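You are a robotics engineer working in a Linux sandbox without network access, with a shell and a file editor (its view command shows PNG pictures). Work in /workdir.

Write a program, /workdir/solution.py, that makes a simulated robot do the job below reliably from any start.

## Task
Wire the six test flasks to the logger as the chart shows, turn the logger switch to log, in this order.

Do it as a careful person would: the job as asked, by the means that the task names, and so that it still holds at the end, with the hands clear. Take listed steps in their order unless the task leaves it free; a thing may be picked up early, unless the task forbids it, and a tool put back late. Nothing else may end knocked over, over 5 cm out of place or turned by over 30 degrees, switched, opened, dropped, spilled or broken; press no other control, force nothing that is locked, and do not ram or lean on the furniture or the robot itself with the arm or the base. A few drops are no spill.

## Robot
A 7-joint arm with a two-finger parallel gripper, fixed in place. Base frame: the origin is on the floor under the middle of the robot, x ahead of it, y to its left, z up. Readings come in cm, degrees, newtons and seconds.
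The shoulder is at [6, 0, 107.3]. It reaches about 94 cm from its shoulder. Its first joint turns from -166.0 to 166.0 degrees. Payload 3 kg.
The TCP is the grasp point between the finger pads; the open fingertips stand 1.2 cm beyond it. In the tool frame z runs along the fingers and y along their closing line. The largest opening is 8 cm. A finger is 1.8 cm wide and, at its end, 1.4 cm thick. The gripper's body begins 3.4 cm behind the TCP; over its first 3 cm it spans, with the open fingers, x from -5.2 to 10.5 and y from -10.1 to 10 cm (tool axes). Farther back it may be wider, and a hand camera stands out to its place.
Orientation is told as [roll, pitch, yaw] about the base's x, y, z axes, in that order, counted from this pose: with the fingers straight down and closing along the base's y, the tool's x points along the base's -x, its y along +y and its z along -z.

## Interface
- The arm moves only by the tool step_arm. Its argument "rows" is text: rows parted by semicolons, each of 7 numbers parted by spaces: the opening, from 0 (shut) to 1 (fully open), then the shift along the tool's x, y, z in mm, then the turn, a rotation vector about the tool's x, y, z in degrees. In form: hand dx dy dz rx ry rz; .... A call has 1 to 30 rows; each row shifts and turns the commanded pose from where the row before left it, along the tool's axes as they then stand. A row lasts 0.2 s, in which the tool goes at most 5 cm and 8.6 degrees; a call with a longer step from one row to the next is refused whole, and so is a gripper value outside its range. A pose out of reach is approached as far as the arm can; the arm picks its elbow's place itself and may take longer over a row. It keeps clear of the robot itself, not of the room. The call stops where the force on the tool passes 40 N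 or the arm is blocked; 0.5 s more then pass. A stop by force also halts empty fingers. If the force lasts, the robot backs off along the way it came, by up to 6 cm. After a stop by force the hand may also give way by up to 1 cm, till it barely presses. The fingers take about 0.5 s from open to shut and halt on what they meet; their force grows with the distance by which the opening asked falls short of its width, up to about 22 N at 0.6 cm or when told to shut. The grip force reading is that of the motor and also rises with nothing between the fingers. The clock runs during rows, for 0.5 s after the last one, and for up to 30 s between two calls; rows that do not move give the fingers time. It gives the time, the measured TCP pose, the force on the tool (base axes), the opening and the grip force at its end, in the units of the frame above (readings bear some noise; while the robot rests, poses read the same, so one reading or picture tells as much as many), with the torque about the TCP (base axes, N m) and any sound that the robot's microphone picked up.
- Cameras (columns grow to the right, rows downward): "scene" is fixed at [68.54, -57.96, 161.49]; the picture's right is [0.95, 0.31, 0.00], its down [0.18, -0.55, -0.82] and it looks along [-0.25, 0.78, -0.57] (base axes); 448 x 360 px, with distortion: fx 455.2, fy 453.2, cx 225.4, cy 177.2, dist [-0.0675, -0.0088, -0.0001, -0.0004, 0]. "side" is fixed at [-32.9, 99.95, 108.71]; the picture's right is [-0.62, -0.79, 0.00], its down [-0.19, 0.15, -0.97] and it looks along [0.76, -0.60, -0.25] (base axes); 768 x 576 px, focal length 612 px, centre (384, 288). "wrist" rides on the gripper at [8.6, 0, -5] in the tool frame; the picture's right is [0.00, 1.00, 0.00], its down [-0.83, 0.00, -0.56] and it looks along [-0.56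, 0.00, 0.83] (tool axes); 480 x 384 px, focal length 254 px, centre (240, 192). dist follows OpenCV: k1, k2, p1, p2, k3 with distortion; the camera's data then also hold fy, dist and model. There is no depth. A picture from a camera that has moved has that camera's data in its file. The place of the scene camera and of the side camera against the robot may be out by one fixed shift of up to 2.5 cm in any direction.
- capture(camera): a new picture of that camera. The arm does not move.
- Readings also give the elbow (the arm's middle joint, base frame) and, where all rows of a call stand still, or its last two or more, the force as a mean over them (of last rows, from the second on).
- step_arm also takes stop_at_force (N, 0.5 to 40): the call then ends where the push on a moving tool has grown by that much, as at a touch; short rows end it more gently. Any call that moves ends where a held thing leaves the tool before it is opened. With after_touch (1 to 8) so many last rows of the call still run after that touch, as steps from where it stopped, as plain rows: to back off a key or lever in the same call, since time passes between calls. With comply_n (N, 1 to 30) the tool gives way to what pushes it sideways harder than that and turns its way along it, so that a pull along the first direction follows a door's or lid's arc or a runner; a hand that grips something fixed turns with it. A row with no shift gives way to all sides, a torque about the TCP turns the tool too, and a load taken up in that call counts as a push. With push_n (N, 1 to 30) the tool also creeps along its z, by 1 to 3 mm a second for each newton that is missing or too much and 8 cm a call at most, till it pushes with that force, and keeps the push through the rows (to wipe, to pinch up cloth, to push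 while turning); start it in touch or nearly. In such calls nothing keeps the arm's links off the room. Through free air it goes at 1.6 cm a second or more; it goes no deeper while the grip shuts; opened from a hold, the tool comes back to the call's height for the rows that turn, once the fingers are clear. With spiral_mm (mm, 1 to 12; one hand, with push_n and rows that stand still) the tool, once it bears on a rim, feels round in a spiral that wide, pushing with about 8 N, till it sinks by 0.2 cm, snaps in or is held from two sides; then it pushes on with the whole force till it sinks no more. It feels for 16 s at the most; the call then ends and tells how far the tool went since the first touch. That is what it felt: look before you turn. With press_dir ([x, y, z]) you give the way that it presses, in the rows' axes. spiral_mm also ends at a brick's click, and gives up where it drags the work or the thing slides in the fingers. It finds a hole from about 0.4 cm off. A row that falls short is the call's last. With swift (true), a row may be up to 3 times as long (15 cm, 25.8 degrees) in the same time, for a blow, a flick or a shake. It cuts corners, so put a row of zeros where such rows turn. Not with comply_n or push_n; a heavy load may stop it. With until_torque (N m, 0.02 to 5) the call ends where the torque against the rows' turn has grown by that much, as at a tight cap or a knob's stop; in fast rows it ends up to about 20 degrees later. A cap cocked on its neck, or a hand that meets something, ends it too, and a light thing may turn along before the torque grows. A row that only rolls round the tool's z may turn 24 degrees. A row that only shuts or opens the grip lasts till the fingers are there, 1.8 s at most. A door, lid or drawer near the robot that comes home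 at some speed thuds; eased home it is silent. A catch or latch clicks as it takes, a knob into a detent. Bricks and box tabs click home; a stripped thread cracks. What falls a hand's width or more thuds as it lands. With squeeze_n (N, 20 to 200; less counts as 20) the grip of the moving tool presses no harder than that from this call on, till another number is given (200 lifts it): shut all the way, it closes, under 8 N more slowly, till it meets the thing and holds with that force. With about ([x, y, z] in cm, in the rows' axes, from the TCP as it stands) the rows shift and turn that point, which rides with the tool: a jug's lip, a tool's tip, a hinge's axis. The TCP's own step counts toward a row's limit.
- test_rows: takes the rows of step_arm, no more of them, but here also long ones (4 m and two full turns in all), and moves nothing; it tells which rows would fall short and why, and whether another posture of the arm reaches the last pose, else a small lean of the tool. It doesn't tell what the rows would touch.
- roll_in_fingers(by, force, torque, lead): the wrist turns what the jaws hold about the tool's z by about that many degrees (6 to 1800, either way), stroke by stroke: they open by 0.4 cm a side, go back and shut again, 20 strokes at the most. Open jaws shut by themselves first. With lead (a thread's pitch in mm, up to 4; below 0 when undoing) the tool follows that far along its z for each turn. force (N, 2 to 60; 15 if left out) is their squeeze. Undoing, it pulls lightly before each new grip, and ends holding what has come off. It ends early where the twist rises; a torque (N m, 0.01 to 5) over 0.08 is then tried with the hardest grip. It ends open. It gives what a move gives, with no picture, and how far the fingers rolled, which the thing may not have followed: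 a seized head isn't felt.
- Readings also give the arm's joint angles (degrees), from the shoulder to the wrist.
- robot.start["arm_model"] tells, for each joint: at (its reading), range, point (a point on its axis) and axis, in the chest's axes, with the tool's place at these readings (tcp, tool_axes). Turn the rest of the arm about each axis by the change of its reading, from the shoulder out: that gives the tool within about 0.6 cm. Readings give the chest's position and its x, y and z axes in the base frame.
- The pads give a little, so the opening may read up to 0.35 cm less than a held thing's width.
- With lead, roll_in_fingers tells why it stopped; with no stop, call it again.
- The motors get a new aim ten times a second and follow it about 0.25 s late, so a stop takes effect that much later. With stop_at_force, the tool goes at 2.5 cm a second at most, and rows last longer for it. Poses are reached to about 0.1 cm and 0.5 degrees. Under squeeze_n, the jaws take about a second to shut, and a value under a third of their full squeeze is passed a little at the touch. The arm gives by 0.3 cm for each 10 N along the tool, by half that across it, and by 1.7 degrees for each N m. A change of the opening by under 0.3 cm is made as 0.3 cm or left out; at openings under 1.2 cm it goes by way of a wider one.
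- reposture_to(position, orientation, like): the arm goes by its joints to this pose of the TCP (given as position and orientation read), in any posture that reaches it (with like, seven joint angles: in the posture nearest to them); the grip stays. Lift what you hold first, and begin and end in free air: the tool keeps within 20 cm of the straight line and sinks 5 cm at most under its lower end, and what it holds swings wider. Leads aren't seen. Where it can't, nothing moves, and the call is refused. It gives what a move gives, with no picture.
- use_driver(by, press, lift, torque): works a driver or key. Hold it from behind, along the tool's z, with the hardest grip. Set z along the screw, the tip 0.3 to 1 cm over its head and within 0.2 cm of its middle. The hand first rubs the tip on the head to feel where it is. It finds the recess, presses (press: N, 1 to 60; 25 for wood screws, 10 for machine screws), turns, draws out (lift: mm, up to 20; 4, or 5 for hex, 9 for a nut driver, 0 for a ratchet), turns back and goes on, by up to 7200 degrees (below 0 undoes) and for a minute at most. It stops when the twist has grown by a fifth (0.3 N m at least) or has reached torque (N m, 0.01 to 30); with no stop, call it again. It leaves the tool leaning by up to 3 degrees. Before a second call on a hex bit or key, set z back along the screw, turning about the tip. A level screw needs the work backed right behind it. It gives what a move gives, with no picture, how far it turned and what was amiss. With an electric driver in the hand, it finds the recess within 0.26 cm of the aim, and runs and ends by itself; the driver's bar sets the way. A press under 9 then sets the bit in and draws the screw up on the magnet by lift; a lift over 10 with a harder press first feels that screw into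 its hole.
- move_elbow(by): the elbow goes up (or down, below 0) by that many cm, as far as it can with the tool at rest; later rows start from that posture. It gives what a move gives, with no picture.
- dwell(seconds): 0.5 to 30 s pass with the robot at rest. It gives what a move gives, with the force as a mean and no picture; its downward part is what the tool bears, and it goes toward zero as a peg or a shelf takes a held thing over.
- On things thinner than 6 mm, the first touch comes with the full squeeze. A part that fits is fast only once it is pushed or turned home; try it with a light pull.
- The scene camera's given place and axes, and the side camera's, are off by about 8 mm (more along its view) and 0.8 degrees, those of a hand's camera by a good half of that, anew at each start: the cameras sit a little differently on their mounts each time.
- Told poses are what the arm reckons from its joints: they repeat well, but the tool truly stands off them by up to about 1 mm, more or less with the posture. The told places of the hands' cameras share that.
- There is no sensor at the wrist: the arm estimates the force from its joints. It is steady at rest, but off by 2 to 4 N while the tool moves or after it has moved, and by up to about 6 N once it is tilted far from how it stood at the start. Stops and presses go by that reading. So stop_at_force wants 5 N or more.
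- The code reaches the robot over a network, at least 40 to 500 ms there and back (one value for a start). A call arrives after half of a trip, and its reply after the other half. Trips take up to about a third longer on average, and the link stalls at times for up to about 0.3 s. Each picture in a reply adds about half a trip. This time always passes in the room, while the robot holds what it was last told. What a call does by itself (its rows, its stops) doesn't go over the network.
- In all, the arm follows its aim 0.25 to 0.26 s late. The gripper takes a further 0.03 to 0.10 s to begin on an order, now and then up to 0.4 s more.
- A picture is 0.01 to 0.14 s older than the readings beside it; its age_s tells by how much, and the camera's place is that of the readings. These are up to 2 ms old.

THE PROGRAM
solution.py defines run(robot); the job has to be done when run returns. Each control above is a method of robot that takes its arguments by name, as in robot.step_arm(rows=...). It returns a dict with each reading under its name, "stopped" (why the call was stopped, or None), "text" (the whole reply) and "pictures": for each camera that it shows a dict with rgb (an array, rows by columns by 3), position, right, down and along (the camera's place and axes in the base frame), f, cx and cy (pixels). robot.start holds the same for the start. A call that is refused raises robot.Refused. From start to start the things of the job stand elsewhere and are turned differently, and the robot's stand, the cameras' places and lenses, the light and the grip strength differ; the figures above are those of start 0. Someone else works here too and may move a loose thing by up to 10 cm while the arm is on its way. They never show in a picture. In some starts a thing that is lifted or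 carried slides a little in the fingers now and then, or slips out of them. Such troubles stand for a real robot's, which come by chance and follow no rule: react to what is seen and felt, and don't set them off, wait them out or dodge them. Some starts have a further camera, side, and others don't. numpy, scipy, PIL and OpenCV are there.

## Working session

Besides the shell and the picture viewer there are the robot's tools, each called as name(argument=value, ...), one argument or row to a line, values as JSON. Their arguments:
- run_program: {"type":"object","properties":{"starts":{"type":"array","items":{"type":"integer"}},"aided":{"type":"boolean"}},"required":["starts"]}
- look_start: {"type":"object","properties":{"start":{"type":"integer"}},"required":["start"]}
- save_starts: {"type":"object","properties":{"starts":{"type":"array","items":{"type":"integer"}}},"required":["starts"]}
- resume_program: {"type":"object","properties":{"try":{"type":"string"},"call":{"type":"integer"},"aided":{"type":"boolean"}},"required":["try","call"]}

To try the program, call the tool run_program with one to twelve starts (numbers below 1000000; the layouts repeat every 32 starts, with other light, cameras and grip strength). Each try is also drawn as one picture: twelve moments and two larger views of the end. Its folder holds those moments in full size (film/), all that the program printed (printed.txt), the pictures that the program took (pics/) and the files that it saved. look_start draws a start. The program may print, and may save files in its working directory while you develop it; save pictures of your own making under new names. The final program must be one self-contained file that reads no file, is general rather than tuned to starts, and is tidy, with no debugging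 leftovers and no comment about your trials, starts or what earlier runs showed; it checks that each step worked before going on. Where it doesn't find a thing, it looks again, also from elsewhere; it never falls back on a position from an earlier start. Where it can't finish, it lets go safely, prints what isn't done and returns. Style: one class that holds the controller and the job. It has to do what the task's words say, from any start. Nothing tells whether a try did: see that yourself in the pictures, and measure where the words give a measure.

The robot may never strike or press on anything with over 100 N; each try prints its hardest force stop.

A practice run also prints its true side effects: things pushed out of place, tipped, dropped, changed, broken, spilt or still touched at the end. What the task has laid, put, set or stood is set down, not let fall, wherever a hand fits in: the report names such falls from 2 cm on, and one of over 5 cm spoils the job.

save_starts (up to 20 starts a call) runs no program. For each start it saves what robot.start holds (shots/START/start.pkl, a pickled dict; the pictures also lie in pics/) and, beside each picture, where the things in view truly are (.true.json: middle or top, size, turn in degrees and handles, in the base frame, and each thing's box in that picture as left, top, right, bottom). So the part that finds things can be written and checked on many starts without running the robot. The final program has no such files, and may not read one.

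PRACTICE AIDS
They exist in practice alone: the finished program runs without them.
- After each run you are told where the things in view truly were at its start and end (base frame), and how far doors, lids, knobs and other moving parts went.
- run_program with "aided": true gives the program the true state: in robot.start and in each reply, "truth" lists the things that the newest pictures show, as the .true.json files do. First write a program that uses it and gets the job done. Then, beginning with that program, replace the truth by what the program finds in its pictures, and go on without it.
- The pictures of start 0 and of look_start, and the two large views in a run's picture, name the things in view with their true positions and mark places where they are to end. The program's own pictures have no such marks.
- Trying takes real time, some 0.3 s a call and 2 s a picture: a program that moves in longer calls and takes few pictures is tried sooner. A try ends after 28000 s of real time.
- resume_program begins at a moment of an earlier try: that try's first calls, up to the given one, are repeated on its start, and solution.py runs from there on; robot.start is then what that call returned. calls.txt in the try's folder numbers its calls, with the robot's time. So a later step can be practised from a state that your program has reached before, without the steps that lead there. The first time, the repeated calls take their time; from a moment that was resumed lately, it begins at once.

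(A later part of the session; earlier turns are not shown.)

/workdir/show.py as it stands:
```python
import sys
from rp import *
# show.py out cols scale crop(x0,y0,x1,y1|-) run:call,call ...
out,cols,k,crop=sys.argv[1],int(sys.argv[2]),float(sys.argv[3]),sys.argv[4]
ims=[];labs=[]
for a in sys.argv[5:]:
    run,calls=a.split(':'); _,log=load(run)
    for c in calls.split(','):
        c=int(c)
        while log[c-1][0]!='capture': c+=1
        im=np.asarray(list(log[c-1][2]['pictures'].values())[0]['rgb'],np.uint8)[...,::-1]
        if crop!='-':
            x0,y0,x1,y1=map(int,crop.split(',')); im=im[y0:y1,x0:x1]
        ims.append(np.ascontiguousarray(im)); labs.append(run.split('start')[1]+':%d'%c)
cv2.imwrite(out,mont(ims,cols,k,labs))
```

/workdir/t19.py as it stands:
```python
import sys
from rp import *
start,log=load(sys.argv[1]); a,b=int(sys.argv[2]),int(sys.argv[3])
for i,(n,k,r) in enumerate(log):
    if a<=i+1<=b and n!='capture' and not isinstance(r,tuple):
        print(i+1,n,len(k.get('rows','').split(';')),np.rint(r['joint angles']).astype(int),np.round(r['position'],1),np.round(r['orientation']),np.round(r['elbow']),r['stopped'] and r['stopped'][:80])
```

```bash
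cd /workdir; grep -v -E '#v|stop #.*changed|down|held|push|straighten|->' runs/013_start37/dbg.txt | cut -c1-170 | sed 's/  */ /g' | head -75
```

```text
chart 17 r01 o54 y12 g20 b35 w43
survey 19 re(-9.5,3.8,-6)0.80 or(-7.3,-2.2,-1)0.77 ye(-8.9,29.5,-12)0.69 ye(-16.3,-0.6,-19)0.66 gr(-16.1,10.7,3)0.80 bl(-14.5,-10.6,-1)0.77 wh(-5.1,-6.2,-6)0.82
-- blue channel 6 try 0 {'tilt': 12.0, 'ahead': -0.5, 'aside': 0.0, 'opening': 2.4, 'cost': 0.04} harm 0.00
 hover 22 [ 0.1 -0.1 -1.07] 0.56
survey 34 re(-9.5,3.8,-6)0.81 or(-7.3,-2.2,-0)0.77 ye(-16.3,-0.6,-20)0.66 gr(-16.1,10.8,2)0.78 wh(-5.2,-6.2,-6)0.81
-- green channel 1 try 0 {'tilt': 12.0, 'ahead': -0.5, 'aside': 0.0, 'opening': 2.4, 'cost': 0.06} harm 0.00
 hover 37 [ 0.12 -0.01 0.47] 0.63
survey 49 re(-9.5,3.8,-5)0.81 or(-7.3,-2.2,1)0.77 ye(-16.2,-0.7,-19)0.65 wh(-5.1,-6.3,-6)0.86
-- red channel 2 try 0 {'tilt': 12.0, 'ahead': -0.5, 'aside': 0.0, 'opening': 2.4, 'cost': 0.09} harm 0.00
 hover 52 [ 0.17 -0.02 -0.13] 0.65
survey 64 or(-7.3,-2.2,-0)0.78 ye(-9.0,29.5,-12)0.71 ye(-16.2,-0.7,-20)0.67 wh(-5.1,-6.2,-6)0.78
 PARK orange [-7.26 -2.19 -0.36] [-21. 5.] 0.11 0.3
 hover 67 [ 0.15 -0.08 -1.67] 0.6
survey 76 or(-20.8,5.1,21)0.67 ye(-9.0,29.5,-14)0.71 ye(-16.4,-0.6,-17)0.69 wh(-5.1,-6.2,-5)0.82
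-- white channel 4 try 0 {'tilt': 12.0, 'ahead': -0.5, 'aside': 0.0, 'opening': 2.4, 'cost': 0.0} harm 0.00
 hover 79 [ 0.04 -0.03 -1.02] 0.64
survey 91 or(-20.8,5.3,21)0.67 ye(-16.3,-0.5,-15)0.70
-- orange channel 5 try 0 {'tilt': 12.0, 'ahead': -0.5, 'aside': 0.0, 'opening': 2.4, 'cost': 0.28} harm 0.00
 hover 94 [0.12 0. 0.08] 0.61
survey 106 ye(-16.3,-0.6,-18)0.68
-- yellow channel 3 try 0 {'tilt': 12.0, 'ahead': -0.5, 'aside': 0.0, 'opening': 2.4, 'cost': 0.41} harm 0.00
 hover 109 [ 0.16 -0.1 0.7 ] 0.6
survey 121 re(-6.2,43.0,-5)0.82 ye(-8.9,29.6,-16)0.74 gr(-14.9,33.1,31)0.74
-- yellow flask B try 0 {'tilt': 12.0, 'ahead': -0.5, 'aside': 0.0, 'opening': 2.4, 'cost': 0.2} harm 0.00
 hover 124 [ 0.2 -0.11 0.56] 0.6
survey 136 re(-6.2,43.0,-4)0.83 gr(-15.5,33.9,35)0.77
-- green flask C try 0 {'tilt': 12.0, 'ahead': -0.5, 'aside': 0.0, 'opening': 2.4, 'cost': 0.2} harm 0.00
 hover 139 [0.16 0.11 0.4 ] 0.61
survey 151 re(-6.2,43.0,-5)0.82
-- red flask A try 0 {'tilt': 24.0, 'ahead': -1.2, 'aside': 0.0, 'opening': 2.4, 'cost': 0.51} harm 0.00
 hover 154 [ 0.16 -0.03 0.81] 0.61
survey 166 or(-8.2,-41.7,0)0.77 bl(-15.5,-32.9,-29)0.68 wh(-8.8,-37.0,-16)0.79
-- white flask E try 0 {'tilt': 12.0, 'ahead': -0.5, 'aside': 0.0, 'opening': 2.4, 'cost': 0.0} harm 0.00
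 hover 169 [-0.02 -0.05 0.44] 0.63
survey 181 or(-8.3,-41.7,-2)0.77
-- orange flask F try 0 {'tilt': 12.0, 'ahead': -0.5, 'aside': 0.0, 'opening': 2.4, 'cost': 0.1} harm 0.00
 hover 184 [ 0.21 -0.05 -0.97] 0.6
survey 196 
survey 198 
survey 200 
survey 202 
survey 204 
survey 206 bl(-9.5,-33.8,-67)0.49
 TOW blue [ -9.47 -33.76 -66.94] [-11. -29.] [-12.09 -28.27 117.56] 6.1 0.72 4.66
 pinch 209 -1.2 0.7870939
 BAD GRIP 0.0 -0.04
survey 215 bl(-4.0,-32.6,-23)0.62
 TOW blue [ -4.05 -32.58 -23.37] [-10. -32.] [-9.7 -9.56 38.13] 29.6 1.09 1.01
 pinch 218 -0.9 0.8900313
 BAD GRIP 0.0 -0.03
survey 224 bl(-4.1,-32.6,-23)0.60
 TOW blue [ -4.07 -32.58 -23.21] [-10. -32.] [-7.91 -8.51 27.79] 31.6 1.17 1.0
 pinch 227 -1.5 0.89967406
 BAD GRIP 0.0 -0.01
survey 233 bl(-4.2,-32.5,-23)0.61
 TOW blue [ -4.16 -32.55 -23.26] [-10. -33.] [-6.03 -7.8 19.74] 33.6 1.37 0.96
 pinch 236 -2.0 0.5037018
 BAD GRIP 0.0 0.12
survey 242 bl(-4.1,-32.5,-23)0.62
-- blue flask D try 0 {'tilt': 24.0, 'ahead': -0.9, 'aside': -0.2, 'opening': 2.2, 'cost': 0.98} harm 0.00
 hover 245 None None
survey 247 bl(-3.9,-33.4,-38)0.72
 TOW blue [ -3.87 -33.38 -38.34] [-10. -33.] [-13.63 -13.71 59.15] 24.1 1.18 5.42
 pinch 250 -0.1 0.849564
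 towed 0.26 [-0.2, 1.3, -0.8]
survey 261 bl(-9.6,-22.2,80)0.67 bl(-26.2,-23.1,42)0.66
 TOW blue [ -9.62 -22.17 79.54] [-10. -33.] [-20.15 -32.47 9.81] 16.6 0.78 3.27
 pinch 264 -0.1 0.8399121
 towed 0.23 [-0.9, 1.0, -2.6]
survey 273 bl(-11.0,-23.0,61)0.67 bl(-26.7,-22.2,24)0.65
-- blue flask D try 1 {'tilt': 20.0, 'ahead': -0.5, 'aside': 0.0, 'opening': 2.4, 'cost': 0.29} harm 0.00
 hover 276 [0.58 0.98 6.64] 0.56
inspect 289 EMPTY channel 6
inspect 292 EMPTY channel 6
inspect 295 EMPTY channel 6
```

```bash
cd /workdir; python3 show.py v/a.png 4 0.8 - 013_start37:166,181,196,206,209,215,245,247,259,261,273,306; sed -n '/blue channel 6/,/survey 34/p' runs/013_start37/dbg.txt | cut -c1-140; grep -A28 'inspect 295' runs/013_start37/dbg.txt | grep -v '#v' | cut -c1-120
```

```text
-- blue channel 6 try 0 {'tilt': 12.0, 'ahead': -0.5, 'aside': 0.0, 'opening': 2.4, 'cost': 0.04} harm 0.00
  hover 22 [ 0.1  -0.1  -1.07] 0.56
  down [-0.02  0.06 -0.06] [-1.8, -2.4, 1.0]
  held score 0.26 #v
  held 28 [ 0.08 -0.07  0.03 -1.18] 1.22 [ 44.  40.  -0. 110.   2.  17.  -2.]
   [stop #30] stopped in row 15: the force on the tool changed by as much as was ask
  push [ 0.05  0.06 -0.02] [-4.7, -2.3, -1.4] snap
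survey 34 re(-9.5,3.8,-6)0.81 or(-7.3,-2.2,-0)0.77 ye(-16.3,-0.6,-20)0.66 gr(-16.1,10.8,2)0.78 wh(-5.2,-6.2,-6)0.81
inspect 295 EMPTY channel 6
inspect 298 
inspect 301 
RESULT ['channel 6'] tries 13 moves 7
survey 303 bl(-28.1,-19.1,114)0.55
survey 305 bl(-28.2,-19.1,114)0.62
survey 307 
survey 309 
survey 311 
survey 313 
survey 315 
  straighten 316 [80. 64.  4. 29. -0. 91. 36.]
    -> [80. 64.  4. 29. -0. 91. 36.] [ 2.59 -3.19 -0.06]
survey 318 
  UNSEEN blue [78, 72, 1]
survey 320 bl(-28.0,-19.1,115)0.55
survey 322 bl(-28.2,-19.1,116)0.59
survey 324 
survey 326 
```

View /workdir/v/a.png

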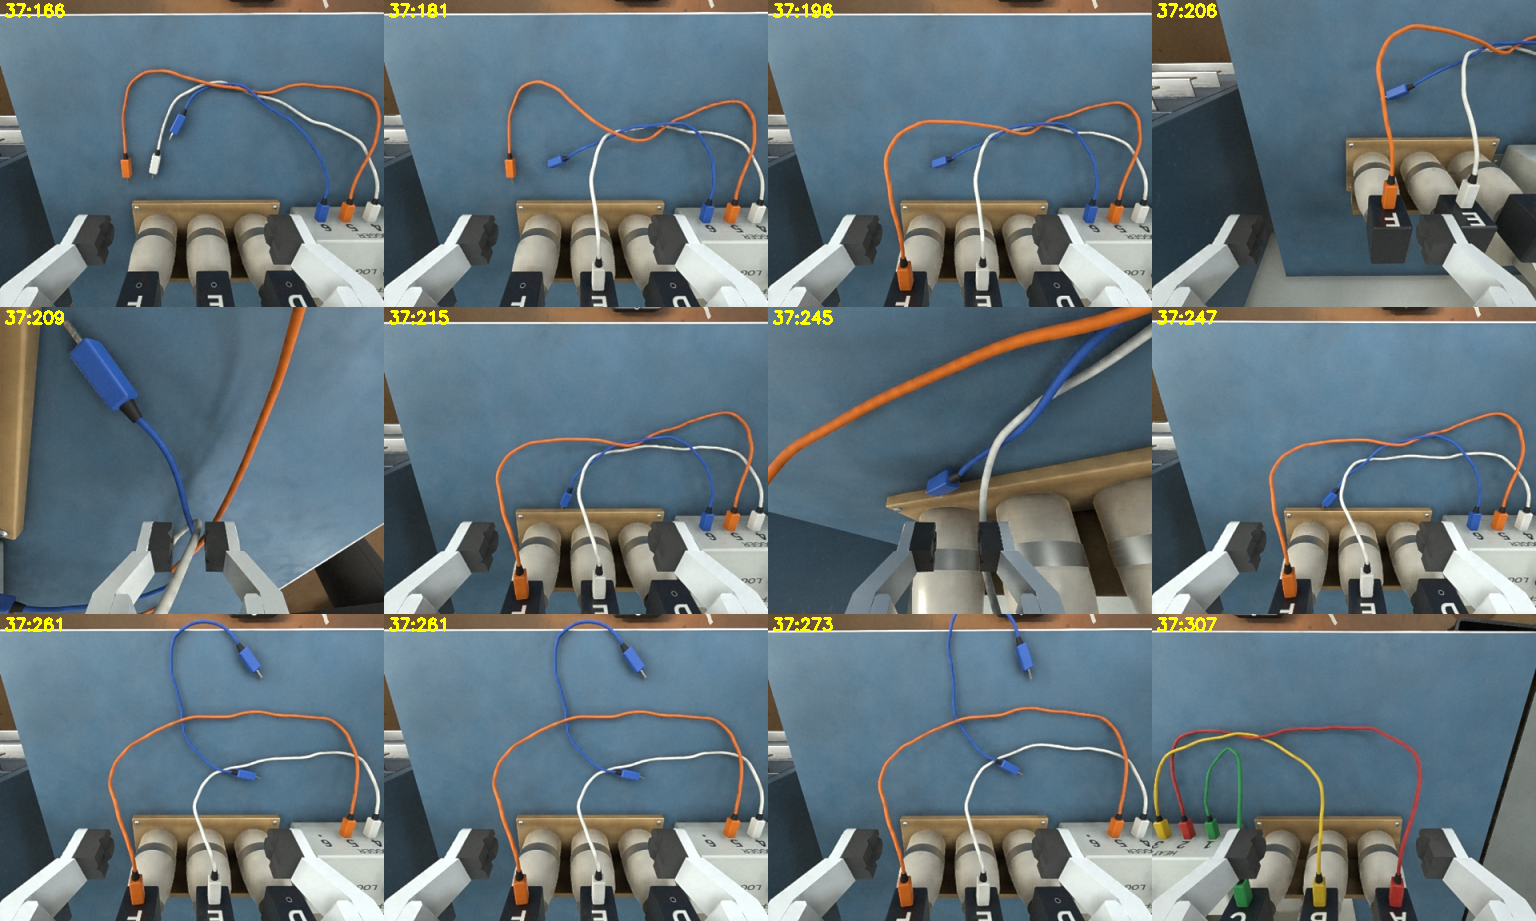

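```bash
cd /workdir; grep -A4 -E 'survey (166|181) ' runs/013_start37/dbg.txt | cut -c1-120; cat t17.py; python3 t17.py 013_start37:166 013_start45:200,209 013_start38:230; grep -B3 -A3 'stop #225' runs/013_start35/dbg.txt | cut -c1-150;  python3 t19.py 013_start35 222 227
```

```text
survey 166 or(-8.2,-41.7,0)0.77 bl(-15.5,-32.9,-29)0.68 wh(-8.8,-37.0,-16)0.79
    orange grip 0.09 pinned 0.01 harm 1.00 white delay 0.27 #v
    blue grip 0.29 pinned 0.52 harm 0.00 orange delay 0.25 #v
    white grip 0.00 pinned 0.25 harm 0.00 orange delay 0.23 #v
-- white flask E try 0 {'tilt': 12.0, 'ahead': -0.5, 'aside': 0.0, 'opening': 2.4, 'cost': 0.0} harm 0.00
--
survey 181 or(-8.3,-41.7,-2)0.77
    orange grip 0.10 pinned 0.00 harm 0.00 None delay 0.27 #v
-- orange flask F try 0 {'tilt': 12.0, 'ahead': -0.5, 'aside': 0.0, 'opening': 2.4, 'cost': 0.1} harm 0.00
  hover 184 [ 0.21 -0.05 -0.97] 0.6
  down [0.04 0.04 0.04] [-1.0, -1.0, 1.4]
from rp import *
import sys,time
def state(run):
    """survey views with the sockets' state"""
    w,vs=calibrated(run); V={v.call:v for v in vs}; out={}
    CH={'red':(0,1),'yellow':(1,2),'green':(2,0),'blue':(3,5),'white':(4,3),'orange':(5,4)}
    w.sockets=[SimpleNamespace(colour=c,name=n,place=p,filled=False,tries=0) for c,(f,k) in CH.items() for n,p in ((f'channel {k+1}',w.CHANNELS[k]),(f'flask {"ABCDEF"[f]}',w.FLASKS[f]))]
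    done=set()
    for l in open(f'runs/{run}/dbg.txt'):
        if l.startswith('--'): cur=' '.join(l.split()[2:4])
        if l.rstrip().endswith('snap'): done.add(cur)
        if l.startswith('survey'):
            c=int(l.split()[1]); out[c]=(V[c],set(done))
            if w.bench is None: w.learn_bench(V[c])
    return w,out
def at(w,out,c):
    c=min(k for k in out if k>=c); v,done=out[c]
    for s in w.sockets: s.filled=s.name in done
    return w.paint(v)
if __name__=='__main__':
    ims=[];labs=[]
    for a in sys.argv[1:]:
        run,calls=a.split(':'); w,out=state(run)
        for c in calls.split(','):
            v=at(w,out,int(c)); im=bgr(v)
            wanted={s.colour for s in w.sockets if not s.filled}
            for p in w.loose_plugs(v,[k for k in w.COLOURS if k in wanted]):
                draw_plug(im,w,v,p.pose); t=time.time()
                path=w.trace(v,p.colour,p.pose[:3]-2.6*w.plug_axes(p.pose)[:,0],p.pose[3]+180); t=time.time()-t
                for u in w.project(v,path)[::2]: cv2.circle(im,tuple(np.rint(u).astype(int)),1,(255,0,255),-1)
            ims.append(im[:300]); labs.append(run.split('start')[1]+':%d'%v.call)
    print(t); cv2.imwrite('v/a.png',mont(ims,3,1,labs))
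inspect 219 
RESULT [] tries 12 moves 1
knob at 221 0 126.092735
   [stop #225] stopped in row 16: the force on the tool passed its limit at 40 N (the
knob click 1.16 [1.9, 1.1, -0.8] [-0.57, 0.5, 0.43] [26.2, 34.8, -17.4, 109.6, 16.0, 29.4, 89.3]
knob at 229 -93 85.667786
222 step_arm 4 [  8  29   1 113  -4  28  12] [70.2 10.  87.1] [ -0. -10.   0.] [ 28.   3. 131.] None
223 step_arm 8 [  8  33   1 111  -4  26  12] [70.7 10.1 84.2] [ -0. -10.   0.] [ 30.   4. 129.] None
224 step_arm 1 [  8  33   1 111  -4  26  12] [70.7 10.  84.2] [ -0. -10.   0.] [ 30.   4. 129.] None
225 step_arm 16 [ 26  35 -17 110  16  29  89] [70.7 10.1 84.1] [  8.  -0. -90.] [ 29.   9. 129.] stopped in row 16: the force on the tool passed its limit at 40 N (the readings 
226 step_arm 1 [ 27  35 -18 110  16  28  90] [70.7 10.1 84.2] [  9.  -0. -91.] [ 29.   9. 129.] None
227 step_arm 3 [ 28  31 -20 112  15  30  92] [70.2 10.1 87. ] [ 10.  -0. -92.] [ 27.   8. 130.] NoneTraceback (most recent call last):
  File "/workdir/t17.py", line 29, in <module>
    path=w.trace(v,p.colour,p.pose[:3]-2.6*w.plug_axes(p.pose)[:,0],p.pose[3]+180); t=time.time()-t
  File "/workdir/core.py", line 699, in trace
    paths, gains = np.tile(np.r_[start[:2], self.CABLE], (len(headings), 1, 1)), np.zeros((len(headings), 1))
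                                                          ~~~^^^^^^^^^^
TypeError: len() of unsized object
```

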